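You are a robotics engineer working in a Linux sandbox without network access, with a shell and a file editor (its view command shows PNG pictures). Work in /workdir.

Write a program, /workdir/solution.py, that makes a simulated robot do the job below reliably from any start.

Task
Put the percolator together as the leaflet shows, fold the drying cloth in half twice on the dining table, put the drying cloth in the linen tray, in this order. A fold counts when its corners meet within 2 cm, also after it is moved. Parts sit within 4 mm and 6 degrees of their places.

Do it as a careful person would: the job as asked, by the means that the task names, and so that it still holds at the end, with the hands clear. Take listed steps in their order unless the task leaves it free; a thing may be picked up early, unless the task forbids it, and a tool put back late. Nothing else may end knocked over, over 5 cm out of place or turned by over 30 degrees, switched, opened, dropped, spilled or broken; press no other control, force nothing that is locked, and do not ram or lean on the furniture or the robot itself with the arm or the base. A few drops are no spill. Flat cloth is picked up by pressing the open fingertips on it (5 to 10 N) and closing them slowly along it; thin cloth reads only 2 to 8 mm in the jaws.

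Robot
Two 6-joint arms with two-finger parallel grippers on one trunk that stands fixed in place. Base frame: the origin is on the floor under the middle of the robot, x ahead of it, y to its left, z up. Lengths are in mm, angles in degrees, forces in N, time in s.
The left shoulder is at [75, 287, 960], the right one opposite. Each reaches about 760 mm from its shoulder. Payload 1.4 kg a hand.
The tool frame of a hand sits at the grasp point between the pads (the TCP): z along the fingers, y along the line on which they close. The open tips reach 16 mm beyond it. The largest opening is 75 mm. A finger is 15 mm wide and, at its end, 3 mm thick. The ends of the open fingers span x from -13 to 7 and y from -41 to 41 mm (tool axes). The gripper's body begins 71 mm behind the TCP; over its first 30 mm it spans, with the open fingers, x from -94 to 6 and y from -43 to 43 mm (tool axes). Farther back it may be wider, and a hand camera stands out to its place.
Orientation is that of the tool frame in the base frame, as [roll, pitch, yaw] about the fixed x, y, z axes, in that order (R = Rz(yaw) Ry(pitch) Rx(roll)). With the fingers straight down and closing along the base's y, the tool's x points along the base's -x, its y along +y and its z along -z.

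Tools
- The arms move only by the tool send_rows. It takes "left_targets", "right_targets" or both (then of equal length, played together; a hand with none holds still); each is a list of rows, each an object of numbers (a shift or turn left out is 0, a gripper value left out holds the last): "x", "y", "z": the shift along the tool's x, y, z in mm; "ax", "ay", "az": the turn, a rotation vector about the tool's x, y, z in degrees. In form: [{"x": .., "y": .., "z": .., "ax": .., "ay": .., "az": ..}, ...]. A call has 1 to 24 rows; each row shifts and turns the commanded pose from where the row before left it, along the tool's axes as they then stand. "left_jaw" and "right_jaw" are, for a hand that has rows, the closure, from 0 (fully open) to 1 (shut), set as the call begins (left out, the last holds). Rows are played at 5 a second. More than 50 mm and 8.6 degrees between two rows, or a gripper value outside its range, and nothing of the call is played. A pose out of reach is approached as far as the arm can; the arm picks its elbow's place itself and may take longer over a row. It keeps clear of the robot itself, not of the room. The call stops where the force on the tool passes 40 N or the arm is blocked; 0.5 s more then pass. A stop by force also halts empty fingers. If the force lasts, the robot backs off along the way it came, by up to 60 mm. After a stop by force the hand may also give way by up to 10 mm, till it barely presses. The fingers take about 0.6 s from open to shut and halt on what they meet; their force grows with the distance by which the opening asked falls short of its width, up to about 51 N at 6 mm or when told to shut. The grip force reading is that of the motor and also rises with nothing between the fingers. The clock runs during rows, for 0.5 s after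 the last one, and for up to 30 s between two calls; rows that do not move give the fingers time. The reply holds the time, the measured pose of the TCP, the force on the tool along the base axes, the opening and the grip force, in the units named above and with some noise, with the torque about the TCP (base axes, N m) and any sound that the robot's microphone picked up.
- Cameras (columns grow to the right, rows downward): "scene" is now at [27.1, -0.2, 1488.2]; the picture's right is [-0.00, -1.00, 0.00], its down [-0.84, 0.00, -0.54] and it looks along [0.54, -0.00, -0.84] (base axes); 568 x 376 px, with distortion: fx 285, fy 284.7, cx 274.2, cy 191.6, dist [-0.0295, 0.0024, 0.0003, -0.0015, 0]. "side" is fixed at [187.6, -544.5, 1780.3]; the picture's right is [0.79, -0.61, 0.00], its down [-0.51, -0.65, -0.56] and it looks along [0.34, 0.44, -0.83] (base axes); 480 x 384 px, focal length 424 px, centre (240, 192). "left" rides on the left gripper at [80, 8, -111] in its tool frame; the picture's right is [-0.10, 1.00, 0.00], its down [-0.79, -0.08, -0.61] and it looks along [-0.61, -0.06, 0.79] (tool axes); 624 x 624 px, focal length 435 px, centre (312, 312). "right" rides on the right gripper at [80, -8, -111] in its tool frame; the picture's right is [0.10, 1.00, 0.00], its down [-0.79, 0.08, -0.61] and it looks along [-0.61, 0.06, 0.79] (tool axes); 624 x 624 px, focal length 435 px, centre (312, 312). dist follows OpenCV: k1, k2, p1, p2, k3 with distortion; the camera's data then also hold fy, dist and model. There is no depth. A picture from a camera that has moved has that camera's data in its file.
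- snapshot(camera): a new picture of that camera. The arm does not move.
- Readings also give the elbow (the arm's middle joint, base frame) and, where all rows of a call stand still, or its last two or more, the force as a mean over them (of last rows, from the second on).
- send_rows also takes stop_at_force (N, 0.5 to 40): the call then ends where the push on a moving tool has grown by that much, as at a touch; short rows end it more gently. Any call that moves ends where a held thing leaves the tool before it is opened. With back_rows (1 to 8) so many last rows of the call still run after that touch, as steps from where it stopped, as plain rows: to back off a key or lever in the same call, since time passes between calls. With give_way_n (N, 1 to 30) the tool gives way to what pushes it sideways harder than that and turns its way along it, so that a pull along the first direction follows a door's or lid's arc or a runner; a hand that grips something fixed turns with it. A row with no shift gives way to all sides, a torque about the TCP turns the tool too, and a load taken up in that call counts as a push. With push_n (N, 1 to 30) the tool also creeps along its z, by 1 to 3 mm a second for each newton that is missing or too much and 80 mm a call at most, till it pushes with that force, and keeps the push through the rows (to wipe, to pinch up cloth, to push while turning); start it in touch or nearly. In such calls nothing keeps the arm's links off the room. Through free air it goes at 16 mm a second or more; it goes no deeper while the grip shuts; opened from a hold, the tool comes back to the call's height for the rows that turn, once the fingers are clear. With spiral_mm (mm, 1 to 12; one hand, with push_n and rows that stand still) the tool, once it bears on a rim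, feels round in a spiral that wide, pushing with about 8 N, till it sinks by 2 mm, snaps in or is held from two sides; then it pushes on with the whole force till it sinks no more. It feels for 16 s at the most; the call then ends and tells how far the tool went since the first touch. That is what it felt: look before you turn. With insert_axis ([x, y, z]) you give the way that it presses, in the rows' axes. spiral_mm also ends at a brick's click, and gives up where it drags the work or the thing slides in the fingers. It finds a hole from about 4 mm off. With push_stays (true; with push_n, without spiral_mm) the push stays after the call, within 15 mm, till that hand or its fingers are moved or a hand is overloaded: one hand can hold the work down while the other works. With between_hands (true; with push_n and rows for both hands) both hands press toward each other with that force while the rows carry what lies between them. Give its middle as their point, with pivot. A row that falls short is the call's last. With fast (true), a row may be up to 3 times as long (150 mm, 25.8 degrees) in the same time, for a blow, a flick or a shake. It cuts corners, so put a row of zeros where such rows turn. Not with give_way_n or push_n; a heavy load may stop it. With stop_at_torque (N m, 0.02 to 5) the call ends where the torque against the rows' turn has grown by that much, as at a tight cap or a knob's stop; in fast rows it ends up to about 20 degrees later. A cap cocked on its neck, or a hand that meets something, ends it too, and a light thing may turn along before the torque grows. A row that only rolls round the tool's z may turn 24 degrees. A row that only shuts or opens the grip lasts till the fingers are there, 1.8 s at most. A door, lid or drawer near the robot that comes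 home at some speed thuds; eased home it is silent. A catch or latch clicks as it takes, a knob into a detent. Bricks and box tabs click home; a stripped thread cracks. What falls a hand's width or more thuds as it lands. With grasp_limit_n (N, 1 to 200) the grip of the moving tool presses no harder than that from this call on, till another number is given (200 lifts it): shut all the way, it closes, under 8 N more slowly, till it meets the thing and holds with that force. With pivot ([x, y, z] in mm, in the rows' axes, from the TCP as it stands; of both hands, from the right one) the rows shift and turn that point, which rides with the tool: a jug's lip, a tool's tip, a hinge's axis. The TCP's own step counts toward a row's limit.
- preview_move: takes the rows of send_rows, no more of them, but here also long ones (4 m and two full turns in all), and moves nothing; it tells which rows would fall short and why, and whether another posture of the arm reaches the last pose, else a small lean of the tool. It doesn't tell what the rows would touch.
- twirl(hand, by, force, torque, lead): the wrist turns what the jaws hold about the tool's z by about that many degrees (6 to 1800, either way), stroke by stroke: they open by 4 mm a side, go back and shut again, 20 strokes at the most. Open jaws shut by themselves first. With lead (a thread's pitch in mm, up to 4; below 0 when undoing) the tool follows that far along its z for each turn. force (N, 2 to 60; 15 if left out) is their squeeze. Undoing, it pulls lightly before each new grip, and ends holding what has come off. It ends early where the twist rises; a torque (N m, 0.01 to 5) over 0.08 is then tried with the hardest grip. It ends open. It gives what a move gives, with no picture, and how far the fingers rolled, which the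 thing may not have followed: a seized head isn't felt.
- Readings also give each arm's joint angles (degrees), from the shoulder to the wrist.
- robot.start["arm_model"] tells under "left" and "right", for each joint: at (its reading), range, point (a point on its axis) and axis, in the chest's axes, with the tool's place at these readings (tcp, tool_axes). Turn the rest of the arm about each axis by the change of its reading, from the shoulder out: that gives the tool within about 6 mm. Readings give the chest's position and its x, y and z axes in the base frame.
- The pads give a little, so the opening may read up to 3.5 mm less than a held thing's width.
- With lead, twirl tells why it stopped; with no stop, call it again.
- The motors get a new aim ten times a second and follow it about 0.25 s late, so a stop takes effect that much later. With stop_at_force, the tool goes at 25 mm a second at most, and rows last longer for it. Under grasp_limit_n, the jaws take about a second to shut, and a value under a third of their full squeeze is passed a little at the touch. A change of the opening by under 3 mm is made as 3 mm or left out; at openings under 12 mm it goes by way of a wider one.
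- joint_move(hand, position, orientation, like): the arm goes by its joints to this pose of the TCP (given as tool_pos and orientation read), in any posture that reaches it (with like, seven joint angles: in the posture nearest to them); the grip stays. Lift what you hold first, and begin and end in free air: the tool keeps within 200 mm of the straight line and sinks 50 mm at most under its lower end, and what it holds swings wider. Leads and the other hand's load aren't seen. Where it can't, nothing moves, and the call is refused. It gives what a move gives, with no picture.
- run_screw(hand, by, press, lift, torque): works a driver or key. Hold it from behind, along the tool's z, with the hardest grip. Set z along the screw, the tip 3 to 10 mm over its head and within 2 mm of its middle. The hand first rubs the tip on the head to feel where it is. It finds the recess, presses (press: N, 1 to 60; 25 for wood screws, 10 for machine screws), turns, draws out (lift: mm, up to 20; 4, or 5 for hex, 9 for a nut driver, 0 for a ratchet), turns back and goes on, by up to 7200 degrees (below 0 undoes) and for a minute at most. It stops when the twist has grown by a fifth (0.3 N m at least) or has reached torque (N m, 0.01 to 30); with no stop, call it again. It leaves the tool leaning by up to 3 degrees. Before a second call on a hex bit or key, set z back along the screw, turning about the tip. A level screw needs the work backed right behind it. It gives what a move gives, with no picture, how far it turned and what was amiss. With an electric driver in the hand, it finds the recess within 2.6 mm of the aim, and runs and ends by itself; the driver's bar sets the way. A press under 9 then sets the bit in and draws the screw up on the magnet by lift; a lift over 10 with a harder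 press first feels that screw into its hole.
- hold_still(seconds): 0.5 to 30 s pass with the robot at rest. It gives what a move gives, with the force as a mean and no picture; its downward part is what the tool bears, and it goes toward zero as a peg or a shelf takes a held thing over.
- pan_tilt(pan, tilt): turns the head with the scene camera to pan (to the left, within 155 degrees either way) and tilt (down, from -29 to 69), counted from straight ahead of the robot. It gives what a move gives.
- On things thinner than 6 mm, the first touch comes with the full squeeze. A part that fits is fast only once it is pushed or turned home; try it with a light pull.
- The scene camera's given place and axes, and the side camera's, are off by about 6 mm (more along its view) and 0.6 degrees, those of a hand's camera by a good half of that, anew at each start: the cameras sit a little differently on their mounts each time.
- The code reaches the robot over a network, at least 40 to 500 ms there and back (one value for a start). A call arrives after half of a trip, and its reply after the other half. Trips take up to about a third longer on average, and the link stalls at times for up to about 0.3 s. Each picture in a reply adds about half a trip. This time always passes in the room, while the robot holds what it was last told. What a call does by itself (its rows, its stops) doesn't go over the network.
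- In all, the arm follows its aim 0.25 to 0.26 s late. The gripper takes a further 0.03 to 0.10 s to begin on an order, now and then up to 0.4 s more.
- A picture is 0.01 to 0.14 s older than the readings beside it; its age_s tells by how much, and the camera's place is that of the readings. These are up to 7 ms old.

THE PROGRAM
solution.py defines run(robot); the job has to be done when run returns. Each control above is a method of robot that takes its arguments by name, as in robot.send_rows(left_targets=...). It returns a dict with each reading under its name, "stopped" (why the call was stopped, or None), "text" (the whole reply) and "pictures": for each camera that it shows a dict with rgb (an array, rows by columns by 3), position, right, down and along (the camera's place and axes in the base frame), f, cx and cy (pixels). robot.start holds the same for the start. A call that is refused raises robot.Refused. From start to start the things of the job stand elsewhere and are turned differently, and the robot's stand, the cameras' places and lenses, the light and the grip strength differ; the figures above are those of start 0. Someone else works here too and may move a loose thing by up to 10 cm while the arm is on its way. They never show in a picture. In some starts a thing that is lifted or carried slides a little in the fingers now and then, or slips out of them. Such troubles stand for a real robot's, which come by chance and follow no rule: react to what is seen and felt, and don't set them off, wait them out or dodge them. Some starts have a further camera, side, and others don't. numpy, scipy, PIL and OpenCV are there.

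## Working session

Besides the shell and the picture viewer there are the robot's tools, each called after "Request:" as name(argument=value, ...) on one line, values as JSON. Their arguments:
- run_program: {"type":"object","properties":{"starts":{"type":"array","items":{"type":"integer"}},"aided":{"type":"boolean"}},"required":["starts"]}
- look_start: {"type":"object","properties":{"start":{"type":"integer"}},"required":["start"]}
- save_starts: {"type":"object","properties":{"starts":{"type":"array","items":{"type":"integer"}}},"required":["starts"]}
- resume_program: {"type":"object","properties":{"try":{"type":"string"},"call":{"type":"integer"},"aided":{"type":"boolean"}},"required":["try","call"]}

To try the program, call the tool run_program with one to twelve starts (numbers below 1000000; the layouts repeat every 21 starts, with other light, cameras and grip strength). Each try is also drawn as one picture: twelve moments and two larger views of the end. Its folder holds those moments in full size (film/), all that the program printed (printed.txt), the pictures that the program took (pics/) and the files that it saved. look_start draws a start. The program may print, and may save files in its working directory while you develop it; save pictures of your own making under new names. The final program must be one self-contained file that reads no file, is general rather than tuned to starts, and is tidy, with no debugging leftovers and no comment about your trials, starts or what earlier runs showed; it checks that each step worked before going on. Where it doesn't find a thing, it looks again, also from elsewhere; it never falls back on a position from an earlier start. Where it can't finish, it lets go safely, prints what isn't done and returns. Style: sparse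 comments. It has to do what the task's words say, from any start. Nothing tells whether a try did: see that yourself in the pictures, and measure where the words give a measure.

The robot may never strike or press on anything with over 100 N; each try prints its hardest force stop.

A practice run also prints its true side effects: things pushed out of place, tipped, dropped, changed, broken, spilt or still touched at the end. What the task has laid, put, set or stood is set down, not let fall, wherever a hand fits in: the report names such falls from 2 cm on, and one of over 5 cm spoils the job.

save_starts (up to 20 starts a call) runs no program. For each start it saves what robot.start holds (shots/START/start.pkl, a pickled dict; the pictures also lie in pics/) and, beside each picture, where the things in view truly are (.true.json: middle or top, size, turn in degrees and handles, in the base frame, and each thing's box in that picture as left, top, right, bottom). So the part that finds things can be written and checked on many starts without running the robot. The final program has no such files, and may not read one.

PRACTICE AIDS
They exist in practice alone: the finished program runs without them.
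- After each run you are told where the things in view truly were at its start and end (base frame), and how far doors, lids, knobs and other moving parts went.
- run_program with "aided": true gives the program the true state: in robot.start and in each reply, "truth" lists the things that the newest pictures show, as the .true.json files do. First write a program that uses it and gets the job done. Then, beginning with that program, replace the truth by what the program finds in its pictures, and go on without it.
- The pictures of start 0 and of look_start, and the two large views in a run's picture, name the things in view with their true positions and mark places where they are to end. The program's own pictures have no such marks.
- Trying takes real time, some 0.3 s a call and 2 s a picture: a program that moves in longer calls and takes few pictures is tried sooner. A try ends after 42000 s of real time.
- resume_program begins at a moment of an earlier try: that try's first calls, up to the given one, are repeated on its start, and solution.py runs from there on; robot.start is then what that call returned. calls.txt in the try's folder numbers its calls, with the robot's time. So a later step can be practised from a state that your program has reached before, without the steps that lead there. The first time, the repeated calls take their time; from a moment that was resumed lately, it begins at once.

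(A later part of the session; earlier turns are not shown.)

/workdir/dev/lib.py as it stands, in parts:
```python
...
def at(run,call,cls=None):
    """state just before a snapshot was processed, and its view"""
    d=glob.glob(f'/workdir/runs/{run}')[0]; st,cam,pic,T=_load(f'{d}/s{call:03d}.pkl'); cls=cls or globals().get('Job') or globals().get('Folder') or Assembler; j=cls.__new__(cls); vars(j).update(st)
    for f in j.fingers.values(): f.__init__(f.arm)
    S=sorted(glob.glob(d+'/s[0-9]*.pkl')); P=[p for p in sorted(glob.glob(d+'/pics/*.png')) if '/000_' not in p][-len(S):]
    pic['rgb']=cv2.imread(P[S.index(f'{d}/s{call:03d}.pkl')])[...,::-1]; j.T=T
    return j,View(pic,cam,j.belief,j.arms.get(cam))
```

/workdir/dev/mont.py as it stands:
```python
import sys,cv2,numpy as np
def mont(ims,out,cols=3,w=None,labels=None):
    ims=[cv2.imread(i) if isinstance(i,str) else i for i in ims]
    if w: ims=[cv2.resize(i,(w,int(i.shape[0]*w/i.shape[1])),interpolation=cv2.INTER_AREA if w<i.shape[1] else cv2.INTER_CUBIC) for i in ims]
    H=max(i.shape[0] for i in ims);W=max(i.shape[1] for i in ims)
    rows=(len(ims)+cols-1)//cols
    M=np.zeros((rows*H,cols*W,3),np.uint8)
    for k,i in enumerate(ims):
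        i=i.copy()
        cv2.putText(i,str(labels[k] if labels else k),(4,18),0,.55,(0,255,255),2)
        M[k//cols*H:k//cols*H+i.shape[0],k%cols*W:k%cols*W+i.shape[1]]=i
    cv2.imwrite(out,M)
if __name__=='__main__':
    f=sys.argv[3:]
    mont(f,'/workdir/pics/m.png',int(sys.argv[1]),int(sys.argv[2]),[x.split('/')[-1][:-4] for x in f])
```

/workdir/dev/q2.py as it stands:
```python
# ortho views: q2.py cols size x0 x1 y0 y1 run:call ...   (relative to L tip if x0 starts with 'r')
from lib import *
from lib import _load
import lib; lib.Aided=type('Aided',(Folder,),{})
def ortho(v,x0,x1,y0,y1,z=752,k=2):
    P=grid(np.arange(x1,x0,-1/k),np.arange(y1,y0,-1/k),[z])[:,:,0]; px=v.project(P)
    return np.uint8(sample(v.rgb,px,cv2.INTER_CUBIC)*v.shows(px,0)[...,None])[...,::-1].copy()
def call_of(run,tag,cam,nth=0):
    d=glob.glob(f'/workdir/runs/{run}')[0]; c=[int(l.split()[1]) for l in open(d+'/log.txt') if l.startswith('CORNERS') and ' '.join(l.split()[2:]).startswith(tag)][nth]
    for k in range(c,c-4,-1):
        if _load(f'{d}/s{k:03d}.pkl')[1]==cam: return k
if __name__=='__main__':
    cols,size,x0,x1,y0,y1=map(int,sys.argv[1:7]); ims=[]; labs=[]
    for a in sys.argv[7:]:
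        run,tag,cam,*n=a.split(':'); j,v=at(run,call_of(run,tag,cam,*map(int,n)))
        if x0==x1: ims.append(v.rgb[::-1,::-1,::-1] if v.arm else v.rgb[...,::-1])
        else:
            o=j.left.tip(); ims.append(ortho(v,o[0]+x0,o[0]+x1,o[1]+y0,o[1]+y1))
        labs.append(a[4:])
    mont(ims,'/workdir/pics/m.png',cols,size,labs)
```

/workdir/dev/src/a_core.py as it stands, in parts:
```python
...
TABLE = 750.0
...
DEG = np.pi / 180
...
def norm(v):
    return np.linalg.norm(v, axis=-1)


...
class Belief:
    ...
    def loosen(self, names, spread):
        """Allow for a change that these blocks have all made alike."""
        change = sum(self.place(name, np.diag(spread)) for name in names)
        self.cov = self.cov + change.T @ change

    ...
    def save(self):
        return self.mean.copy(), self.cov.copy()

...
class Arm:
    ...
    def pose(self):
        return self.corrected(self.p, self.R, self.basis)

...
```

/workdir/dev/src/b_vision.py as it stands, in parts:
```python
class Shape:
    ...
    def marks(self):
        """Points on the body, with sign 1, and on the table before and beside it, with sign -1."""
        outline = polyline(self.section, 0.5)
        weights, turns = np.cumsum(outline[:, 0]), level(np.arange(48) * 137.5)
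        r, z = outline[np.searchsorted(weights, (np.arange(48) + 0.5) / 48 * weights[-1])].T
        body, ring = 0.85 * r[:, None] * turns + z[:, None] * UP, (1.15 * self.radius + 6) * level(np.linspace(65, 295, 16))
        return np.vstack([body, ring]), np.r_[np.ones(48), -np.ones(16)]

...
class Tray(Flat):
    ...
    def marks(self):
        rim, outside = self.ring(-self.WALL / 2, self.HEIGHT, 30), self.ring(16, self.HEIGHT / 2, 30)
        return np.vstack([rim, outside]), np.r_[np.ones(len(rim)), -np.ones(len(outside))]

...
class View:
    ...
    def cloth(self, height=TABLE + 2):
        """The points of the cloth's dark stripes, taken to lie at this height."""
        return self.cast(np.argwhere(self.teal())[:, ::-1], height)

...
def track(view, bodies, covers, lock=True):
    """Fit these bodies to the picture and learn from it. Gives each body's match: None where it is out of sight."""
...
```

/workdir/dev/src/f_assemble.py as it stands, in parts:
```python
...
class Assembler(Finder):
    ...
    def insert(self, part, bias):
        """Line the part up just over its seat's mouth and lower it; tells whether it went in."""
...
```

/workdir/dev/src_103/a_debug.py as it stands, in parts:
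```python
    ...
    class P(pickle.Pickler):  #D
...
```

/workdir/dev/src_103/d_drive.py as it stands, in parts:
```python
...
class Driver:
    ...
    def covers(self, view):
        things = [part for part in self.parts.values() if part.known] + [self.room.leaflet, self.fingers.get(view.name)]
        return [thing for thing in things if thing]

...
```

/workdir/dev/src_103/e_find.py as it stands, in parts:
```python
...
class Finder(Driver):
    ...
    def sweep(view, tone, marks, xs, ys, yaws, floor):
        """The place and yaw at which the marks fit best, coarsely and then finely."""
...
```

```bash
cd /workdir && cat dev/src/e_find.py dev/src/f_assemble.py
```

```text
BY_SIZE = ("pot", "lid", "cup", "plate", "stem", "knob", "spring")
SPOTS = grid(np.arange(190, 860, 4), np.arange(-660, 240, 4), [TABLE]).reshape(-1, 3)


class Finder(Driver):
    """Finds the things on the table, and finds them again when they have been moved."""

    def __init__(self, robot):
        super().__init__(robot)
        self.scene, self.pot_votes, self.first_places = None, np.zeros(36), []

    def survey(self):
        for arm in self.arms.values():
            self.park(arm)
            self.calibrate(arm)
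        self.overview()
        for name in BY_SIZE:
            if not self.parts[name].sure:
                self.locate(self.parts[name])
        self.first_places = [part.at() for part in self.parts.values()]
        track(self.scene, self.loose(), self.covers(self.scene))
        self.find_furniture(self.scene)

    def overview(self):
        self.park(self.right)
        self.scene = self.view("scene")
        self.find_furniture(self.scene)
        for part in self.loose():
            if not part.sure:
                self.search(self.scene, part)
        self.vote_on_pot(self.scene)
        SHOW(self, self.scene, self.loose(), {})  #D

    def loose(self):
        return [self.parts[name] for name in BY_SIZE if not self.parts[name].carrier]

    def stack(self):
        return [self.parts[name] for name in BY_SIZE if self.parts[name].seated or name == "pot"]

    def find_furniture(self, view):
        """Find the leaflet and the tray; tells whether the tray was seen."""
        tints, tray = view.tints(), self.room.tray
        foot, yaw, score = self.sweep(view, -np.clip(tints[..., 2], -1.2, 0.3), Leaflet.marks(), (480, 820), (-300, 400), range(-20, 21, 10), 0.1)
        LOG("leaflet", foot, yaw, score)  #D
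        if score > 0.7:
            self.room.leaflet = Leaflet(foot, yaw)
        warmth = np.clip(-tints[..., 0] - tints[..., 1], -0.05, 0.5)
        place, yaw, score = self.sweep(view, warmth, tray.marks(), (280, 740), (100, 760), range(-90, 90, 10), 0.05)
        LOG("tray", place, yaw, score)  #D
        if score > 0.45:
            tray.put(place, yaw, 8)
            match = track(view, [tray], [])
            LOG("tray fit", match, self.belief["tray"], TRUE("tray"))  #D
        return score > 0.45

    @staticmethod
    def sweep(view, tone, marks, xs, ys, yaws, floor):
        """The place and yaw at which the marks fit best, coarsely and then finely."""
        xs, ys = np.arange(*xs, 12), np.arange(*ys, 12)
        for blur in (2.0, 1.5):
            tries, smooth = grid(xs, ys, [TABLE]).reshape(-1, 3), cv2.GaussianBlur(tone, (0, 0), blur)
            scores = np.array([view.match(smooth, marks, tries, yaw, floor) for yaw in yaws])
            k, i = np.unravel_index(scores.argmax(), scores.shape)
            place, yaw = tries[i], yaws[k]
            xs, ys, yaws = place[0] + np.arange(-15, 16, 3), place[1] + np.arange(-15, 16, 3), yaw + np.arange(-8, 9, 2)
        return place, yaw, scores.max()

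    @staticmethod
    def colour_fit(view, part, places):
        tone = view.likeness(part.name) - view.likeness("table")
        return view.match(tone, part.shape.marks(), places, heading(places - view.pose()[0]), 0.8)

    def follow(self, view, parts):
        """Fit these parts to a picture. Once the lid hides the pot, it speaks for it."""
        lid = self.parts["lid"]
        covered = lid.seated and lid.carrier in parts
        matches = track(view, [lid] * covered + [part for part in parts if not (covered and part is lid)], self.covers(view))
        if covered and (matches["lid"] or 0) > (matches["pot"] or 0):
            matches["pot"] = matches["lid"]
        return matches

    def search(self, view, part):
        """Look for a part anywhere in a picture: its colour proposes places, its edges decide."""
        eye, pixels = view.pose()[0], view.project(SPOTS + part.shape.height / 4 * UP)
        glow = cv2.dilate(view.likeness(part.name) * view.free(), None, iterations=4)
        coloured = view.shows(pixels) & (sample(glow, pixels.reshape(2, -1, 2)).ravel() > 0.4)
        places, behind = SPOTS[coloured], view.cast(pixels[coloured])
        others = [cover for cover in self.covers(view) if cover not in (self.stack() if part.name == "pot" else [part])]
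        for other in others:
            free = ~other.hides(behind, eye)
            if other in self.room.standing():
                free &= norm((places - other.at())[:, :2]) > other.shape.radius + part.shape.radius - 8
            places, behind = places[free], behind[free]
        if not len(places):
            return False
        scores, before, known, best = self.colour_fit(view, part, places), self.belief.save(), part.known, (0, None)
        for _ in range(4):
            place, score = places[scores.argmax()], scores.max()
            if score < (0.5 if view.arm else 0.3):
                break
            scores[norm(places - place) < part.shape.radius + 12] = 0
            part.put(place, 40)
            middle = part.at(part.shape.height / 2)
            sight = view.motion(middle[None])[0] @ (part.twist() - view.twist())
            self.belief.update(self.belief.save(), sight * norm(middle - eye) / view.f / (2 + part.shape.height / 40), np.zeros(2))
            match = self.follow(view, [part])[part.name] or 0
            LOG("    candidate", part.name, place[:2], score, match)  #D
            if match > 0.62 and match + score > best[0]:
                best = match + score, self.belief.save()
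            self.belief.restore(before)
        part.known = known or bool(best[0])
        if best[0]:
            self.belief.restore(best[1])
            self.belief.loosen([part.name], [1, 1, 0, 0, 0])
            part.sure = bool(view.arm)
            LOG("found", part.name, view.name, part.at())  #D
            if part.name == "pot":
                self.pot_votes *= 0
        return bool(best[0])

    def vote_on_pot(self, view):
        """Which way spout and handle stand out, from all pictures so far."""
        pot, eye = self.parts["pot"], view.pose()[0]
        if pot.known:
            wings = polyline([(66, 0, 45), (76, 0, 62), (76, 0, 92)], 6)
            points = np.vstack([wings, wings * [-1, 1, 1]]) @ rot(np.outer(np.arange(36) * 5 * DEG, UP)).swapaxes(-1, -2) + pot.at()
            pixels = view.project(points)
            counted = view.shows(pixels) & (sample(view.free(), pixels) > 0.9)
            for part in self.room.standing():
                counted[counted] = ~part.hides(view.cast(pixels[counted]), eye)
            tone = cv2.dilate(np.maximum(view.likeness("pot"), view.tints()[..., 2] < -1.2), None)
            self.pot_votes += ((sample(tone, pixels) - 0.4) * counted).sum(1)
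            self.room.pot_yaw = 5.0 * self.pot_votes.argmax()

    def scan(self, view, wanted=None):
        """Fit all loose parts to a hand's picture, and search it for those that are not where they were."""
        parts = [part for part in self.loose() if part.sure]
        for part in parts:
            self.belief.loosen([part.name], [0.4, 0.4, 0, 0, 0])
        matches = self.follow(view, parts)
        for part in self.loose():
            match = matches.get(part.name)
            if match is not None and match < MATCH and self.in_plain_sight(view, part):
                LOG("DOUBT", part.name, match)  #D
                part.sure = False
            if (not part.sure or part is wanted and (match or 0) < MATCH) and self.search(view, part):
                matches[part.name] = 1.0
        for part in self.loose():
            if part.known and not part.sure and part.name not in matches:
                before, match = self.belief.save(), self.follow(view, [part])[part.name] or 0
                part.sure = match > 0.75 and self.colour_fit(view, part, part.at()[None])[0] > 0.2
                if part.sure:
                    matches[part.name] = match
                else:
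                    self.belief.restore(before)
        SHOW(self, view, self.loose(), matches)  #D
        if (matches.get("pot") or 0) > MATCH:
            self.vote_on_pot(view)
        return matches

    def in_plain_sight(self, view, part):
        points = part.shape.marks()[0][:48] + part.at()
        seen = view.shows(view.project(points))
        for cover in self.covers(view):
            if cover is not part:
                seen[seen] = ~cover.hides(points[seen], view.pose()[0])
        return seen.mean() > 0.7

    def lookout(self, arm, target, swing=0.0, height=185.0):
        """A picture from where this hand's camera has a clear view of the target."""
        swings, pitches = grid(np.arange(-60, 61, 15), np.arange(-14, 56, 8)).reshape(-1, 2).T
        R = facing(heading(target - arm.base) + swings, pitches)
        p = target + height * R[..., 2] / R[:, 2:, 2]
        q, miss = arm.solve(p, R)
        cost = (np.abs(swings - swing) + np.abs(pitches - 10) + 1000 * (miss > 1)
                + 10 * np.maximum(35 - self.room.clearance(arm, q), 0))
        rim = target + 12 * level(np.arange(0, 360, 90)) + 4 * UP
        for part in self.room.standing():
            if norm((part.at() - target)[:2]) > 25:
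                cost += [150 * part.hides(rim, eye).mean() for eye in p + R @ arm.mount[0]]
        self.travel(arm, p[cost.argmin()], R[cost.argmin()])
        return self.view(arm.side)

    def locate(self, part):
        """Make sure of where a part stands, looking from more and more places."""
        part.sure = False
        for attempt in range(3):
            for swing in (0, 45, -45):
                if part.known and not part.sure:
                    self.scan(self.lookout(self.right, part.at() * [1, 1, 0] + TABLE * UP, swing), part)
            if part.sure:
                return
            part.known, pot = part.name == "pot" and part.known, self.parts["pot"]
            if attempt == 1:
                middle = pot.at() if pot.known else self.right.base * [0, 1, 0] + [450, 0, TABLE]
                for yaw, swing in ((0, 45), (-40, -45), (40, 45), (-100, 0), (180, 0), (110, 0)):
                    self.scan(self.lookout(self.right, middle + 150 * level(yaw), swing), part)
                    if part.sure:
                        return
            elif attempt == 0:
                self.overview()
        raise Trouble(f"the {part.name} was not found")


# Per part: the height of the fingertips on it and its width there; the heights of its foot over the table where it
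# meets what takes it and where it is seated; what takes it, and its play there.
Step = namedtuple("Step", "grip width entry seat taker play")
STEPS = {
    "stem": Step(106.0, 9.6, 115.0, 4.0, "pot", 1.7),
    "spring": Step(6.0, 17.2, 135.0, 55.0, "stem", 0.7),
    "cup": Step(27.0, 58.0, 135.0, 75.0, "stem", 0.35),
    "plate": Step(5.5, 22.0, 135.0, 115.0, "stem", 0.35),
    "lid": Step(35.0, 29.0, 115.0, 108.0, "pot", 1.2),
    "knob": Step(10.5, 29.7, 153.6, 145.4, "lid", 0.5),
}
PITCHES = np.arange(0.0, 61.0, 5.0)
SWINGS = np.arange(-100.0, 101.0, 10.0)


def grip_place(name, foot, R):
    return foot + (STEPS[name].grip + 0.35 * jaw_gap(name) * np.abs(R[..., 2:, 1])) * UP - 15 * R[..., 2]


def jaw_gap(name):
    return min(STEPS[name].width + 20, 75)


def held_pitch(part):
    return np.abs(PITCHES - np.arccos(-part.frame[2, 2]) / DEG).argmin()


class Assembler(Finder):
    """Stacks the parts in the pot with the right hand."""

    def stances(self, name, foot, lifts, width, wanted, skip, lean=0.0):
        """For every pitch: the cost and the tool axes of the best stance to hold a part on a plumb line over foot."""
        arm, yaws = self.right, heading(foot - self.right.base) + SWINGS
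        R = rot(level(yaws) * lean * DEG) @ facing(yaws, PITCHES[:, None])
        q, miss = arm.solve(grip_place(name, foot + np.reshape(lifts, (-1, 1, 1, 1)) * UP, R), R)
        gap = self.room.clearance(arm, q, width, skip, load=False, table=20).min(0)
        cramped = np.maximum(6 - np.minimum(q - arm.limits[0], arm.limits[1] - q).min((0, -1)) / DEG, 0)
        cost = (40 * np.square(np.maximum(1 - gap / wanted, 0)) + 100 * (gap < 2) + 200 * (miss.max(0) > 0.5)
                + 1.5 * cramped + 0.2 * np.maximum(45 - q[..., 2].min(0) / DEG, 0) + 0.05 * np.abs(SWINGS) + 0.4 * abs(lean))
        self.gaps = gap[np.arange(len(PITCHES)), cost.argmin(1)]  #D
        return cost.min(1), R[np.arange(len(PITCHES)), cost.argmin(1)]

    def pick_stances(self, part, foot, leans=(0,)):
        skip = self.stack() + [part] if foot[2] > TABLE + 20 else [part]
        costs, axes = (np.array(column) for column in zip(*(
            self.stances(part.name, foot, (0, 15, 40), jaw_gap(part.name), 14, skip, lean) for lean in leans)))
        return costs.min(0), axes[costs.argmin(0), np.arange(len(PITCHES))]

    def fit_stances(self, part):
        _, width, entry, seat, _, _ = STEPS[part.name]
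        lifts = (seat + 12 * (part.name == "spring"), entry, max(entry, 135) + 22)
        return self.stances(part.name, self.parts["pot"].at(), lifts, width + 5, 6, [part] + [p for p in self.stack() if p.seated])

    def plan(self, part):
        """Tool axes for taking the part and for putting it, and the spot for a change of grip where one is needed."""
        pick_cost, pick_R = self.pick_stances(part, part.at(), (0, -12, 12, -24, 24) if part.name == "spring" else (0,))
        fit_cost, fit_R = self.fit_stances(part)
        fit_cost = fit_cost + 0.25 * np.abs(PITCHES - 10)
        k = (pick_cost + fit_cost).argmin()
        best = pick_cost[k] + fit_cost[k] - 20, pick_R[k], fit_R[k], None
        LOG("plan", PITCHES[k], pick_cost[k], fit_cost[k])  #D
        if pick_cost[k] + fit_cost[k] > (pick_cost + 0.1 * PITCHES).min() + fit_cost.min() + 20:
            for spot in self.free_spots(part):
                spot_cost, spot_R = self.pick_stances(part, spot)
                costs = pick_cost + spot_cost + 0.1 * PITCHES + (spot_cost + fit_cost).min()
                k = costs.argmin()
                if costs[k] < best[0]:
                    best = costs[k], pick_R[k], spot_R[k], spot
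                    LOG("plan staged", PITCHES[k], pick_cost[k], spot_cost[k], costs[k], spot)  #D
        if best[0] > 190:
            raise Trouble(f"the {part.name} is out of reach")
        return best[1:]

    def free_spots(self, part, count=8):
        """Bare spots of the table, between the places where things have stood."""
        spots = np.array([a + t * (b - a) for a, b in itertools.permutations(self.first_places, 2) for t in (0, 0.2, 0.4)])
        cloth = np.vstack([self.scene.cloth()[::5], [0, 0, 0]])
        room = np.minimum(self.room.distance(spots + 15 * UP, [part]), norm(spots[:, None] - cloth).min(1) + 30)
        merit = np.minimum(room - part.shape.radius, 70) - 0.3 * np.abs(norm((spots - self.right.base)[:, :2]) - 430).clip(70)
        merit[room < part.shape.radius + 25] = -np.inf
        for _ in range(count):
            if merit.max() > -np.inf:
                spot = spots[merit.argmax()]
                merit[norm(spots - spot) < 35] = -np.inf
                yield spot

    def sight(self, part):
        """Look at a part that is about to be taken, which must still be where it was."""
        before = part.at()
        self.belief.loosen([part.name], [1.5, 1.5, 0, 0, 0])
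        if (self.scan(self.view("right"), part).get(part.name) or 0) < MATCH:
            part.sure = False
        if not part.sure or norm(part.at() - before) > 15:
            raise Trouble(f"the {part.name} is not where it was")

    def pick(self, part, R):
        arm, name = self.right, part.name
        self.jaws(arm, jaw_gap(name))
        self.travel(arm, grip_place(name, part.at() + 42 * UP, R), R)
        for lift in (16, 0):
            self.sight(part)
            self.glide(arm, grip_place(name, part.at() + lift * UP, R), R, 12)
        self.sight(part)
        self.settle(arm, grip_place(name, part.at(), R), R)
        LOG("miss", (arm.pose()[0] - grip_place(name, part.at(), R)) @ rot(UP * heading(R[:, 1]) * DEG - UP * np.pi / 2))  #D
        self.jaws(arm, 0, rest=8, grasp_limit_n=25)
        LOG("width", arm.width, self.reply["right_grip_force"])  #D
        if not -4.5 < arm.width - STEPS[name].width < 2:
            part.sure = False
            raise Trouble(f"the jaws missed the {name}")
        part.attach(arm)
        arm.load = part
        self.nudge(arm, 30 * UP, step=12)
        self.check(part, first=True)

    def check(self, part, first=False):
        """Measure how the part sits in the hand; tells whether the pot is where it was."""
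        arm, belief = self.right, self.belief
        if arm.width < STEPS[part.name].width - 6:
            raise Trouble(f"the {part.name} slipped out")
        view, saved = self.view("right"), belief.save()
        tilts = np.array([0.7, 1] if part.name in ("spring", "knob") else [1.5, 3]) * DEG
        for slid, spread in enumerate(([1 if first else 0.5, 0.7, 0.8, *tilts], [1.5, 1, 5, *(3 * tilts)])):
            belief.reset(part.name, part.hold, spread)
            match, hold = track(view, [part], self.covers(view))[part.name], belief[part.name].copy()
            belief.restore(saved)
            belief.reset(part.name, hold, np.zeros(5))
            if match is None or match > 0.6:
                break
        if (first or slid) and (match or 0) > MATCH:
            if slid: LOG("SLID", part.hold, hold)  #D
            part.hold = hold
        matches = self.follow_stack(view)
        SHOW(self, view, self.stack() + [part], dict(matches, **{part.name: match}))  #D
        LOG("   off", *self.offset(part), "tilt", part.pose()[1][:2, 2] / DEG, "F", arm.force[2], "hand", hold[:3], hold[3:] / DEG)  #D
        return (matches["pot"] or 0) > MATCH

    def follow_stack(self, view):
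        """Fit the pot and the parts in it, which may have shifted within their play."""
        for spread in (0.3, 4.0):
            self.belief.loosen(["pot"], [spread, spread, 0, 0, 0])
            for part in (part for part in self.stack() if part.seated):
                step, shift = STEPS[part.name], 0.7 * self.belief[part.name][:2]
                part.put(np.r_[shift, step.seat - (STEPS[step.taker].seat if step.taker in STEPS else 0)], step.play, part.carrier)
            matches = self.follow(view, self.stack())
            if matches["pot"] is None or matches["pot"] > MATCH:
                break
        return matches

    def goal(self, part, height):
        """Where on the axis of what takes this part its foot would be at this height over the table."""
        p, R = self.parts[STEPS[part.name].taker].pose()
        return p + R[:, 2] * (TABLE + height - p[2])

    def offset(self, part):
        foot = part.at()
        return (foot - self.goal(part, foot[2] - TABLE))[:2], foot[2] - TABLE

    def steer(self, part, place, hop=True, **options):
        """Bring the held part's foot to a place, upright. A hop leaves the joints' friction alike each time."""
        (foot, R), (tool, tool_R) = part.pose(), self.right.pose()
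        turn = np.cross(R[:, 2], UP)
        turn *= hop and norm(turn) > 0.8 * DEG
        via = [7 * UP + 3 * tool_R[:, 1], 3 * UP, 1 * UP] if hop else []
        return self.nudge(self.right, place + rot(turn) @ (tool - foot) - tool, turn, 12, via, rest=2, **options)

    def insert(self, part, bias):
        """Line the part up just over its seat's mouth and lower it; tells whether it went in."""
        entry, arm = STEPS[part.name].entry, self.right
        for k in range(6):
            self.steer(part, self.goal(part, entry + 2.5 + 3 * (k == 0)) + bias)
            self.check(part)
            offset, height = self.offset(part)
            if norm(offset - bias[:2]) < (0.4 if part.name == "knob" else 0.7) and height < entry + 6:
                break
        self.nudge(arm, (entry - 7 - height) * UP, step=2.5, rest=2)
        self.check(part)
        return self.offset(part)[1] < entry - 3.5

    def lower(self, part, seat):
        """Lower the held part till it bears; gives the height that it has reached."""
        height, stalls = self.offset(part)[1], 0
        while height > seat + 0.3 and stalls < 2:
            target = max(seat - 2.5, height - 25)
            centred = part.name in ("stem", "cup", "lid") and seat > 0 and height < 118 and not stalls
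            place = self.parts["pot"].at() if centred else part.at()
            self.steer(part, np.r_[place[:2], TABLE + target], hop=False, stop_at_force=12)
            self.check(part)
            height, before = self.offset(part)[1], height
            stalls += before - height < 1 or height < seat + 1.5
        return height

    def centre(self, cup):
        """By its tube, the cup draws the stem to the middle of the pot."""
        self.lower(cup, STEPS["cup"].seat + 11)
        for _ in range(4):
            shift = (self.parts["pot"].at() - cup.at()) * [1, 1, 0]
            if norm(shift) > 1.2:
                self.nudge(self.right, shift, rest=2)
                self.check(cup)

    def let_go(self, part, rise):
        self.jaws(self.right, min(STEPS[part.name].width + 7, 75), rest=5)
        self.right.load = None
        part.put(part.at() * [1, 1, 0] + TABLE * UP, 1.5)
        self.nudge(self.right, rise * UP, step=15)

    def set_down(self, part, spot, R):
        arm = self.right
        self.travel(arm, grip_place(part.name, spot + 25 * UP, R), R)
        self.check(part)
        self.steer(part, spot + 12 * UP)
        self.lower(part, 0.0)
        self.let_go(part, 42)

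    def fit(self, part, R):
        arm, entry, seat = self.right, STEPS[part.name].entry, STEPS[part.name].seat
        for attempt in range(3):
            self.travel(arm, grip_place(part.name, self.parts["pot"].at(max(entry, 135) + 22), R), R)
            if self.check(part):
                break
            LOG("POT LOST")  #D
            self.locate(self.parts["pot"])
            cost, R = (column[held_pitch(part)] for column in self.fit_stances(part))
            if cost > 60 or attempt == 2:
                raise Trouble("the pot is not where it was")
        ahead, aside = np.cross(R[:, 1], UP), R[:, 1]
        for x, y in ((0, 0), (0, 0), (1, 0), (-1, 0), (0, 1), (0, -1), (2, 0), (-2, 0), (1, 1), (-1, -1), (1, -1), (-1, 1), (3, 0), (-3, 0)):
            LOG("try", x, y)  #D
            if self.insert(part, (0.7 if part.name == "knob" else 1.3) * (x * ahead + y * aside)):
                if part.name == "cup":
                    self.centre(part)
                if self.lower(part, seat + 13 * (part.name == "spring")) < seat + (18 if part.name == "spring" else 3):
                    self.let_go(part, max(entry - seat + 25, 40))
                    return self.confirm(part)
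            self.nudge(arm, (entry + 3 - self.offset(part)[1] + np.clip(arm.p[2] - arm.aim[0][2], 0, 20)) * UP, step=12)
            self.check(part)
        raise Trouble(f"the {part.name} does not go in")

    def confirm(self, part):
        """Look whether a part that was let go has stayed on its seat."""
        part.put(np.zeros(3), 1, self.parts[STEPS[part.name].taker])
        for swing in (None, 30, -30):
            view = self.view("right") if swing is None else self.lookout(self.right, part.at(), swing, 130)
            matches = self.follow_stack(view)
            SHOW(self, view, self.stack(), matches)  #D
            if (matches[part.name] or 0) > MATCH or not self.in_plain_sight(view, part):
                return
        part.put(part.at() * [1, 1, 0] + TABLE * UP, 20)
        part.known = part.sure = False
        raise Trouble(f"the {part.name} has not stayed in its place")

    def mount(self, part):
        """Take a part to its seat, or to a spot where it can be taken better."""
        for thing in (self.parts["pot"], part):
            if not thing.sure:
                self.locate(thing)
        pick_R, put_R, spot = self.plan(part)
        self.pick(part, pick_R)
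        if spot is None:
            self.fit(part, put_R)
        else:
            self.set_down(part, spot, put_R)

    def recover(self, part):
        """After a mishap: rise clear, and end with an empty hand."""
        arm = self.right
        arm.doubt()
        if arm.load and arm.width < STEPS[part.name].width - 6:
            arm.load, part.sure = None, False
            part.put(part.at() * [1, 1, 0] + TABLE * UP, 20)
        elif not arm.load:
            self.jaws(arm, max(arm.width, jaw_gap(part.name)))
        self.nudge(arm, np.clip(TABLE + 180 - arm.pose()[0][2], 10, 110) * UP, step=15)
        if arm.load:
            self.locate(self.parts["pot"])
            k = held_pitch(part)
            choices = [(cost[k], R[k], spot) for spot in self.free_spots(part, 4) for cost, R in [self.pick_stances(part, spot)]]
            if choices:
                _, R, spot = min(choices, key=lambda choice: choice[0])
                self.set_down(part, spot, R)

    def assemble(self):
        for part in (self.parts[name] for name in STEPS):
            for _ in range(7):
                if not part.seated:
                    KEEP(self, part.name)  #D
                    try:
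                        self.mount(part)
                    except Trouble as trouble:
                        LOG("TROUBLE", trouble)  #D
                        self.recover(part)
            if not part.seated:
                raise Trouble(f"the {part.name} is not in its place")
            LOG("SEATED", part.name, part.at() - self.parts["pot"].at(), TRUE(part.name, "pot"))  #D
```

```bash
cd /workdir && python3 -c "
import cv2,sys
sys.path.insert(0,'dev')
from mont import mont
fs=['106_start103/v055','106_start103/v057','106_start119/v229']
mont([cv2.imread('runs/'+f+'.jpg')[::-1,::-1] for f in fs],'pics/m.png',3,440,fs)"; sed -n '/KEEP stem/,/SEATED stem/p' runs/106_start103/log.txt | grep -v "^route" | cut -c1-150 | grep -n "plan\|POT\|TROUBLE\|v[0-9]\|KEEP" | head -40
```

```text
1:KEEP stem call 31
2:plan 25.0 0.0 3.75
5:  v34 right pot:1.00 lid:0.92 stem:0.98
7:  v36 right pot:1.00 lid:0.91 stem:0.97
9:  v38 right pot:1.00 lid:0.94 stem:0.98
18:  v45 right pot:1.00 stem:0.98
21:  v47 right stem:0.83
23:POT LOST
26:  v49 right lid:0.77 spring:0.94 pot:0.85
28:  v51 right stem:0.83
30:POT LOST
33:  v53 right lid:0.80 spring:1.00 pot:0.83
35:  v55 right stem:0.82
37:POT LOST
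40:  v57 right lid:0.80 spring:0.90 pot:0.85
41:TROUBLE the pot is not where it was
45:  v60 right lid:0.79 spring:0.97 pot:0.85
47:  v62 right pot:1.00 stem:1.00
51:  v65 right pot:1.00 stem:0.99
54:  v67 right pot:1.00 stem:0.98
58:KEEP stem call 69
59:plan 25.0 0.0 3.75
62:  v72 right pot:1.00 lid:0.90 stem:0.99
64:  v74 right pot:1.00 lid:0.86 stem:0.99
66:  v76 right pot:1.00 lid:0.92 stem:0.99
72:  v80 right pot:1.00 stem:1.00
75:  v82 right pot:1.00 stem:0.83
79:  v84 right pot:0.99 stem:0.96
82:  v86 right pot:0.97 stem:0.95
85:  v88 right pot:1.00 stem:0.98
88:  v90 right pot:0.98 stem:0.99
91:  v92 right pot:1.00 stem:0.94
94:  v94 right pot:0.98 stem:0.94
97:  v96 right pot:0.99 stem:0.94
100:  v98 right pot:0.97 stem:0.99
103:  v100 right pot:0.95 stem:0.96
106:  v102 right pot:0.95 stem:0.87
110:  v105 right pot:1.00 stem:0.98
```

View /workdir/pics/m.png

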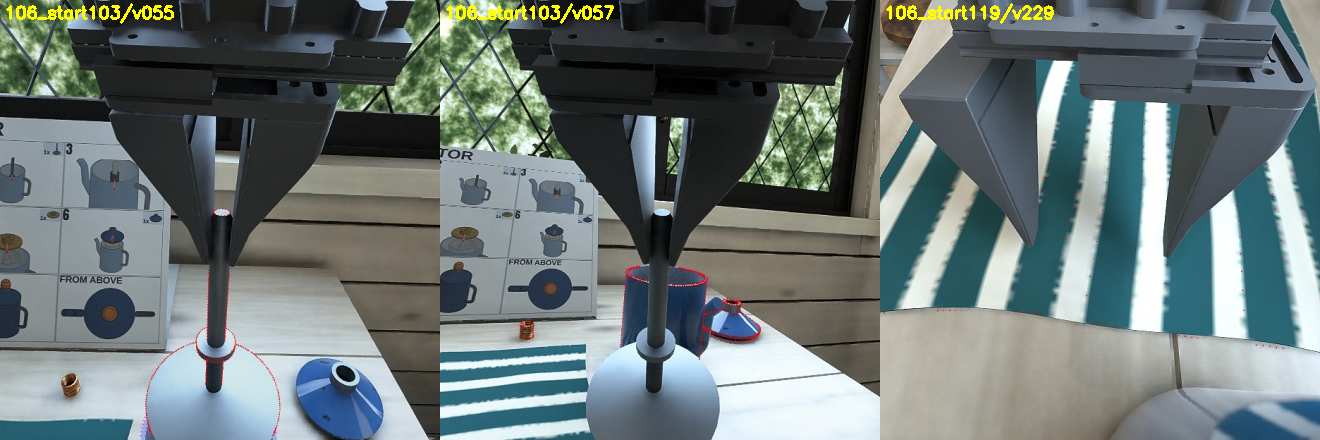

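```bash
cd /workdir && sed -n '/^class Part/,/^class Flat/p; /^class Tray/,/^class Leaflet/p; /^class View/,$p' dev/src/b_vision.py
```

```text
class Part:
    """One part of the percolator: standing on the table, riding in a hand or seated on another part."""

    def __init__(self, name, belief):
        self.name, self.belief, self.shape = name, belief, SHAPES[name]
        self.carrier, self.hold, self.frame, self.pivot = None, None, EYE, 0.0
        self.known = self.sure = False
        belief.reset(name, 0, np.ones(5))

    @property
    def seated(self):
        return isinstance(self.carrier, Part)

    def put(self, place, spread, carrier=None):
        """Its place counts in the room, or from the foot of the part that carries it."""
        self.carrier, self.frame, self.pivot, self.known = carrier, EYE, 0.0, True
        self.belief.reset(self.name, np.r_[place, 0, 0], [spread, spread, 0.1] + [(0.25 if carrier else 0.03) * DEG] * 2)

    def attach(self, arm):
        """From here on its place counts from the TCP, in upright axes with y along the jaws' travel."""
        (p, R), (tool_p, tool_R) = self.pose(), arm.pose()
        ahead = unit(np.cross(tool_R[:, 1], R[:, 2]))
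        axis = R[:, 2] if self.name == "knob" else np.cross(ahead, tool_R[:, 1])
        self.carrier, self.frame = arm, tool_R.T @ np.c_[ahead, np.cross(axis, ahead), axis]
        self.pivot, self.hold = (tool_p - p) @ axis, np.r_[(p - tool_p) @ ahead, 0, 0, 0, 0]
        self.belief.reset(self.name, self.hold, np.zeros(5))

    def anchor(self):
        p, R = self.carrier.pose() if self.carrier else (np.zeros(3), EYE)
        return p + R @ self.frame @ self.belief[self.name][:3], R @ self.frame

    def pose(self):
        p, R = self.anchor()
        R = R @ rot(np.r_[self.belief[self.name][3:], 0])
        return p - self.pivot * R[:, 2], R

    def at(self, height=0.0):
        p, R = self.pose()
        return p + height * R[:, 2]

    def twist(self):
        own = self.belief.place(self.name, twists(*self.anchor())[:, :5])
        return own + self.carrier.twist() if self.carrier else own

    def edges(self, eye, step):
        return self.shape.edges(eye, step)

    def hides(self, points, eye):
        p, R = self.pose()
        return self.shape.hides((points - p) @ R, (eye - p) @ R)


class Flat:
class Tray(Flat):
    """The linen tray; its x runs along its length."""

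    HALF, WALL, FLOOR, HEIGHT = np.array([135.0, 105.0]), 8.0, 7.0, 30.0

    def ring(self, beyond, height, step):
        x, y = self.HALF + beyond
        return polyline([(x, y, height), (-x, y, height), (-x, -y, height), (x, -y, height), (x, y, height)], step)

    def marks(self):
        rim, outside = self.ring(-self.WALL / 2, self.HEIGHT, 30), self.ring(16, self.HEIGHT / 2, 30)
        return np.vstack([rim, outside]), np.r_[np.ones(len(rim)), -np.ones(len(outside))]

    def edges(self, eye, step):
        points, tangents = [], []
        for axis, sign in itertools.product((0, 1), (-1, 1)):
            out, along, half = sign * EYE[axis], EYE[1 - axis], self.HALF[axis]
            lines = [(half, self.HEIGHT), (half - self.WALL, self.HEIGHT),
                     (half, 0) if eye @ out > half else (half - self.WALL, self.FLOOR)]
            for (reach, height), t in itertools.product(lines, np.arange(20, self.HALF[1 - axis] - 20, 3 * step)):
                points += [reach * out + height * UP + side * t * along for side in (-1, 1)]
                tangents += [along, along]
        return np.array(points), np.array(tangents)


class Leaflet:
class View:
    """One picture, with its camera's pose as it is believed to be."""

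    def __init__(self, picture, name, belief, arm=None):
        self.name, self.belief, self.arm = name, belief, arm
        self.f, self.centre = picture["f"], np.array([picture["cx"], picture["cy"]]) - 0.5
        self.given, self.rgb = picture_pose(picture), np.asarray(picture["rgb"], np.uint8)
        if "dist" in picture:
            lens = np.array([[self.f, 0, self.centre[0]], [0, picture.get("fy", self.f), self.centre[1]], [0, 0, 1]])
            ideal = np.array([[self.f, 0, self.centre[0]], [0, self.f, self.centre[1]], [0, 0, 1]])
            maps = cv2.initUndistortRectifyMap(lens, np.array(picture["dist"], float), EYE, ideal,
                                               self.rgb.shape[1::-1], cv2.CV_32FC1)
            self.rgb = cv2.remap(self.rgb, *maps, cv2.INTER_CUBIC, borderMode=cv2.BORDER_REPLICATE)
        self.size = np.array(self.rgb.shape[1::-1])
        self.image = cv2.GaussianBlur(np.sqrt(self.rgb.astype(np.float32) + 8) * 16, (0, 0), 0.7)
        self.maps = {}
        if arm:
            arm.R = self.given[1] @ arm.mount[1].T
            arm.p = self.given[0] - arm.R @ arm.mount[0]
            belief.reset(arm.side + " play", 0, arm.PLAY)
        elif name not in belief.index:
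            belief.reset(name, 0, [5, 5, 8] + [0.6 * DEG] * 3)

    def pose(self):
        if self.arm:
            (p, R), error = self.arm.pose(), self.belief[self.name + " mount"]
            return p + R @ (self.arm.mount[0] + error[:3]), R @ rot(error[3:]) @ self.arm.mount[1]
        (p, R), error = self.given, self.belief[self.name]
        return p + R @ error[:3], R @ rot(error[3:])

    def twist(self):
        if self.arm:
            own = twists(self.pose()[0], self.arm.pose()[1])
            return self.arm.twist() + self.belief.place(self.name + " mount", own)
        return self.belief.place(self.name, twists(*self.pose()))

    def project(self, points):
        p, R = self.pose()
        seen = (points - p) @ R
        return seen[..., :2] / np.maximum(seen[..., 2:], 1) * self.f + self.centre

    def cast(self, pixels, height=TABLE):
        """Where the rays through these pixels meet a level plane."""
        p, R = self.pose()
        rays = (np.asarray(pixels) - self.centre) / self.f @ R[:, :2].T + R[:, 2]
        return p + rays * (height - p[2]) / np.minimum(rays[..., 2:], -1e-3)

    def shows(self, pixels, margin=5):
        return ((pixels > margin) & (pixels < self.size - 1 - margin)).all(-1)

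    def motion(self, points):
        """How the pixels of these points move per unit of twist: n x 2 x 6."""
        p, R = self.pose()
        seen = (points - p) @ R
        depth = np.maximum(seen[:, 2], 1)[:, None, None]
        shift = (R.T[:2] - seen[:, :2, None] / depth * R[:, 2]) * self.f / depth
        return np.concatenate([shift, np.cross(points[:, None], shift)], -1)

    def free(self):
        """1 for the pixels that the camera's own hand leaves free."""
        if "free" not in self.maps:
            pixels = grid(*(np.arange(4.0, size, 8) for size in self.size))
            hidden = np.zeros(pixels.shape[:2], bool)
            if self.arm:
                hidden = Fingers(self.arm).hides(self.cast(pixels.reshape(-1, 2)), self.pose()[0]).reshape(hidden.shape)
            self.maps["free"] = cv2.resize(cv2.erode(np.float32(~hidden.T), None), tuple(map(int, self.size)))
        return self.maps["free"]

    def tints(self):
        """Logs of green to red, of blue to green and of the brightness, less those of the table top."""
        if "tints" not in self.maps:
            r, g, b = np.log(cv2.GaussianBlur(self.rgb.astype(np.float32) + 8, (0, 0), 0.7)).transpose(2, 0, 1)
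            tints, wood = np.dstack([g - r, b - g, (r + g + b) / 3]), np.array([-0.04, -0.08, 5.1])
            pixels = self.project(grid(np.arange(290, 660, 8), np.arange(-380, 560, 8), [TABLE]).reshape(1, -1, 3))
            seen = sample(tints, pixels)[self.shows(pixels) & (sample(self.free(), pixels) > 0.9)]
            seen = seen[(np.abs(seen - wood) < [0.2, 0.25, 0.8]).all(1)]
            self.maps["tints"] = tints - np.float32(np.median(np.vstack([seen, [wood] * 20]), 0))
        return self.maps["tints"]

    def likeness(self, name):
        """How much each pixel has this thing's colour, from 0 to 1."""
        tint, spread = np.float32(TINTS[name])
        return np.exp(-0.5 * np.square((self.tints() - tint) / spread).sum(2))

    def teal(self):
        tints = self.tints()
        return cv2.morphologyEx(np.uint8((tints[..., 0] > 0.42) & (tints[..., 1] < 0.5 * tints[..., 0] + 0.05)), cv2.MORPH_OPEN, np.ones((2, 2)))

    def cloth(self, height=TABLE + 2):
        """The points of the cloth's dark stripes, taken to lie at this height."""
        return self.cast(np.argwhere(self.teal())[:, ::-1], height)

    def match(self, tone, marks, places, yaws, floor):
        """For each place and yaw: how well a tone picture follows the signs of the marks, from -1 to 1."""
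        points, signs = marks
        pixels = self.project(places[:, None] + points @ rot(np.multiply.outer(yaws * DEG, UP)).swapaxes(-1, -2))
        values, weights = sample(np.dstack([tone, self.free()]), pixels).transpose(2, 0, 1)
        weights = weights * self.shows(pixels, 1)
        shares = [weights[:, signs == sign].mean(1) + 1e-6 for sign in (1, -1)]
        high, low = ((values * weights)[:, signs == sign].mean(1) / share for sign, share in zip((1, -1), shares))
        scatter = (np.square(values - np.where(signs > 0, high[:, None], low[:, None])) * weights).mean(1)
        contrast = (high - low) / np.sqrt((high - low) ** 2 + 4 * scatter + floor ** 2)
        return contrast * np.clip(2 * np.minimum(*shares) - 0.4, 0, 1)

    def directions(self, blur):
        """Edge strength by doubled angle, as two channels."""
        if blur not in self.maps:
            smooth = cv2.GaussianBlur(self.image, (0, 0), min(0.6 * blur, 1.3))
            gx, gy = cv2.Sobel(smooth, -1, 1, 0) / 8, cv2.Sobel(smooth, -1, 0, 1) / 8
            xx, xy, yy = (gx * gx).mean(2), (gx * gy).mean(2), (gy * gy).mean(2)
            field = np.dstack([xx - yy, 2 * xy]) / (xx + yy + 9)[..., None]
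            self.maps[blur] = cv2.GaussianBlur(field, (0, 0), 0.6 * blur) if blur > 1.5 else field
        return self.maps[blur]

    def nearest_edges(self, pixels, normals, reach):
        """Offsets along the normals to the best edge within reach, and the edges' strength from 0 to 1."""
        steps = np.arange(-reach - 1.5, reach + 1.6, 0.5)
        line = pixels[:, None] + steps[:, None] * normals[:, None]
        sideways = normals[:, None, ::-1] * [-1.2, 1.2]
        profile = sum(sample(self.image, line + k * sideways, cv2.INTER_CUBIC) for k in (-1, 0, 1)) / 3
        slope = np.sqrt(np.square(profile[:, 2:] - profile[:, :-2]).mean(2))
        middle = slope[:, 1:-1]
        merit = ((middle > slope[:, :-2]) & (middle >= slope[:, 2:])) * middle / (middle + 8)
        best, rows = (merit * np.exp(-0.5 * (steps[2:-2] / (0.6 * reach)) ** 2)).argmax(1), np.arange(len(pixels))
        a, b, c = (slope[rows, best + k] for k in range(3))
        offsets = steps[best + 2] + np.clip(0.25 * (a - c) / np.minimum(a - 2 * b + c, -1e-6), -0.5, 0.5)
        return offsets, (merit[rows, best] > 0) * np.clip((b - 2) / 8, 0, 1)


def sample(image, pixels, how=cv2.INTER_LINEAR):
    return cv2.remap(image, pixels.astype(np.float32), None, how, borderMode=cv2.BORDER_REPLICATE)


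class Outline:
    """The edges of one body that a view should show."""

    def __init__(self, view, body, covers):
        self.view, self.body = view, body
        (p, R), eye = body.pose(), view.pose()[0]
        points, tangents = body.edges((eye - p) @ R, max(norm(eye - p) - 40, 60) * 3.2 / view.f)
        world = points @ R.T + p
        seen = view.shows(view.project(world)) & ((world - eye) @ view.pose()[1][:, 2] > 25)
        for cover in covers:
            seen[seen] = ~cover.hides(world[seen], eye)
        self.points, self.tangents = points[seen], tangents[seen]

    def projected(self):
        p, R = self.body.pose()
        world = self.points @ R.T + p
        pixels = self.view.project(world)
        along = unit(self.view.project(world + 0.1 * self.tangents @ R.T) - pixels)
        return pixels, along[:, ::-1] * [-1, 1], self.view.motion(world), self.body.twist() - self.view.twist()

    def lock(self, belief):
        """Search all poses that the belief allows, from coarse to fine, and move its mean to the best."""
        pixels, normals, motion, twist = self.projected()
        pick = slice(None, None, 1 + len(pixels) // 130)
        pixels, normals, motion = pixels[pick], normals[pick], motion[pick].reshape(-1, 6)
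        values, vectors = np.linalg.eigh(belief.cov)
        root = vectors * np.sqrt(np.maximum(values, 0))
        u, s, vt = np.linalg.svd(motion @ twist @ root, full_matrices=False)
        modes, spread = (u * s)[:, :6].T.reshape(6, -1, 2), s[:6] / np.sqrt(len(pixels))
        doubled = np.c_[normals[:, 0] ** 2 - normals[:, 1] ** 2, 2 * normals.prod(1)]
        blurs = [b for b in (24, 12, 6, 3, 1.5) if np.prod(1 + 2 * np.floor(3.5 * spread / b + 0.3)) < 15000] or [24]
        best, spans = np.zeros((1, 6)), np.floor(3.5 * spread / blurs[-1] + 0.3)
        for blur in [b for b in (24, 12, 6, 3, 1.5) if b <= blurs[-1]]:
            grid = itertools.product(*(np.arange(-n, n + 1) * blur / (s + 1e-9) for n, s in zip(spans, spread)))
            tries = (best[:, None] + np.array(list(grid))).reshape(-1, 6)[:32000]
            field = sample(self.view.directions(blur), pixels + np.tensordot(tries, modes, 1))
            merit = np.einsum("tnk,nk->t", field, doubled) / len(pixels) * np.exp(-0.015 * np.square(tries).sum(1))
            best, spans = tries[np.argsort(-merit)[:20]], 1.0 * (spread > blur / 6)
        belief.mean = belief.mean + root @ vt[:6].T @ best[0]

    def measure(self, reach):
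        """Rows and misses for the filter, and the share of the edges that lie where they should."""
        pixels, normals, motion, twist = self.projected()
        offsets, strength = self.view.nearest_edges(pixels, normals, reach)
        weights = strength / np.sqrt(1 + (offsets / (0.25 * reach)) ** 2)
        weights *= np.sqrt(min(1, 30 / (np.square(weights).sum() + 1e-9))) / 0.35
        moves = np.einsum("nk,nkt->nt", normals, motion) * weights[:, None]
        table = np.c_[moves @ twist, offsets * weights]
        # A body may look a little thicker or thinner than it is, which must not be taken for depth.
        swell = 0.2 * (moves[:, :3] * (unit(self.points * [1, 1, 0]) @ self.body.pose()[1].T)).sum(1)
        table -= (1 - 1 / np.sqrt(1 + swell @ swell)) * np.outer(unit(swell), unit(swell) @ table)
        allowed = np.clip(0.012 * np.ptp(pixels, axis=0).max() / 2, 0.9, 1.6) if isinstance(self.body, Part) else 0.9
        return table[:, :-1], table[:, -1], np.mean(np.minimum(1, 3 * strength) * (np.abs(offsets) < allowed))


def refine(belief, prior, outlines, reaches):
    for reach in reaches:
        rows, misses, shares = zip(*(outline.measure(reach) for outline in outlines))
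        belief.update(prior, np.vstack(rows), np.hstack(misses))
    return shares


def track(view, bodies, covers, lock=True):
    """Fit these bodies to the picture and learn from it. Gives each body's match: None where it is out of sight."""
    belief, matches, found = view.belief, {}, []
    first = belief.save()
    for body in bodies:
        prior, outline = belief.save(), Outline(view, body, covers)
        matches[body.name] = None
        if len(outline.points) >= 16 and lock:
            outline.lock(belief)
            outline = Outline(view, body, covers)
        if len(outline.points) >= 16:
            matches[body.name] = refine(belief, prior, [outline], (4, 3, 2, 2))[0]
        if (matches[body.name] or 0) > MATCH:
            found.append(outline)
        else:
            belief.restore(prior)
    if len(found) > 1:
        refine(belief, first, found, (2, 2))
    return matches
```

```bash
cd /workdir/dev && cat > q23.py <<'EOF'
from q2 import *
import lib; lib.LOG=lambda *a,**k:None
for d in sorted(glob.glob('/workdir/runs/106_*')):
    run=d.split('/')[-1]; out=[]
    for tag,cam in (('lifted','scene'),('to 25','scene'),('to 20','scene'),('to -5','scene'),('to -40','scene')):
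        j,v=at(run,call_of(run,tag,cam)); tray=j.room.tray; p0=tray.pose()[0]; s=j.belief.save()
        j.belief.loosen(['tray'],[3,3,0.02]); m=track(v,[tray],[])['tray']; sh=norm(tray.pose()[0]-p0)
        tints=v.tints(); warmth=np.clip(-tints[...,0]-tints[...,1],-0.05,0.5)
        place,yaw,score=j.sweep(v,warmth,tray.marks(),(p0[0]-132,p0[0]+133),(p0[1]-132,p0[1]+133),j.belief['tray'][2]/DEG+np.arange(-30,31,10),0.05)
        out.append(f'{m:.2f}/{sh:.0f} {score:.2f}/{norm(place-p0):.0f}')
    j,v=at(run,call_of(run,'RESULT','left')); p,R=j.room.tray.pose(); P=(v.cloth(TABLE+12)-p)@R; P=P[(np.abs(P[:,:2])<260).all(1)]
    j.belief.loosen(['tray'],[3,3,0.02]); m=track(v,[j.room.tray],j.covers(v))['tray']
    print(run[-8:],' | '.join(out),'||',len(P),np.percentile(P[:,0],[.5,99.5]).round(),np.percentile(P[:,1],[.5,99.5]).round(),round(m,2))
EOF
python3 q23.py 2>&1 | tail -12; python3 - <<'EOF'
import sys; sys.argv=['x']; sys.path.insert(0,'/workdir/dev')
from q2 import *
ims=[at('106_start102',call_of('106_start102',t,'scene'))[1].rgb[...,::-1] for t in ('lifted','to 25','to -5','to -40')]
cv2.imwrite('/workdir/pics/m.png',np.vstack([np.hstack(ims[:2]),np.hstack(ims[2:])]))
EOF
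```

```text
start102 0.25/0 0.43/83 | 0.41/0 0.41/9 | 0.59/3 0.38/9 | 0.38/0 0.33/7 | 0.53/4 0.41/0 || 31487 [-104.   93.] [-48.  92.] 0.49
start103 0.49/0 0.52/39 | 0.42/0 0.37/16 | 0.63/9 0.40/9 | 0.62/3 0.41/7 | 0.67/0 0.54/7 || 31931 [-95. 101.] [-43.  85.] 0.65
start114 0.47/0 0.43/15 | 0.52/1 0.41/16 | 0.58/1 0.39/16 | 0.46/0 0.35/13 | 0.58/2 0.43/11 || 30448 [-97.  99.] [-42.  88.] 0.59
start115 0.37/0 0.34/100 | 0.39/0 0.39/3 | 0.60/1 0.40/0 | 0.63/1 0.44/4 | 0.68/0 0.64/4 || 34046 [-96. 104.] [-49.  83.] 0.53
start118 0.43/0 0.47/15 | 0.54/2 0.41/141 | 0.60/1 0.43/139 | 0.62/0 0.41/137 | 0.57/1 0.47/6 || 32190 [-102.   89.] [-59.  91.] 0.49
start119 0.45/0 0.43/142 | 0.42/0 0.35/73 | 0.46/0 0.36/117 | 0.60/4 0.42/135 | 0.67/1 0.41/6 || 29592 [-100.   95.] [-44.  86.] 0.52
start121 0.34/0 0.52/31 | 0.41/0 0.32/81 | 0.59/8 0.34/117 | 0.53/5 0.35/155 | 0.58/5 0.38/12 || 30193 [-96.  96.] [-45.  88.] 0.44
_start90 0.41/0 0.33/12 | 0.42/0 0.47/11 | 0.55/2 0.42/6 | 0.58/1 0.45/7 | 0.61/0 0.65/7 || 31401 [-96.  95.] [-52.  85.] 0.56
```

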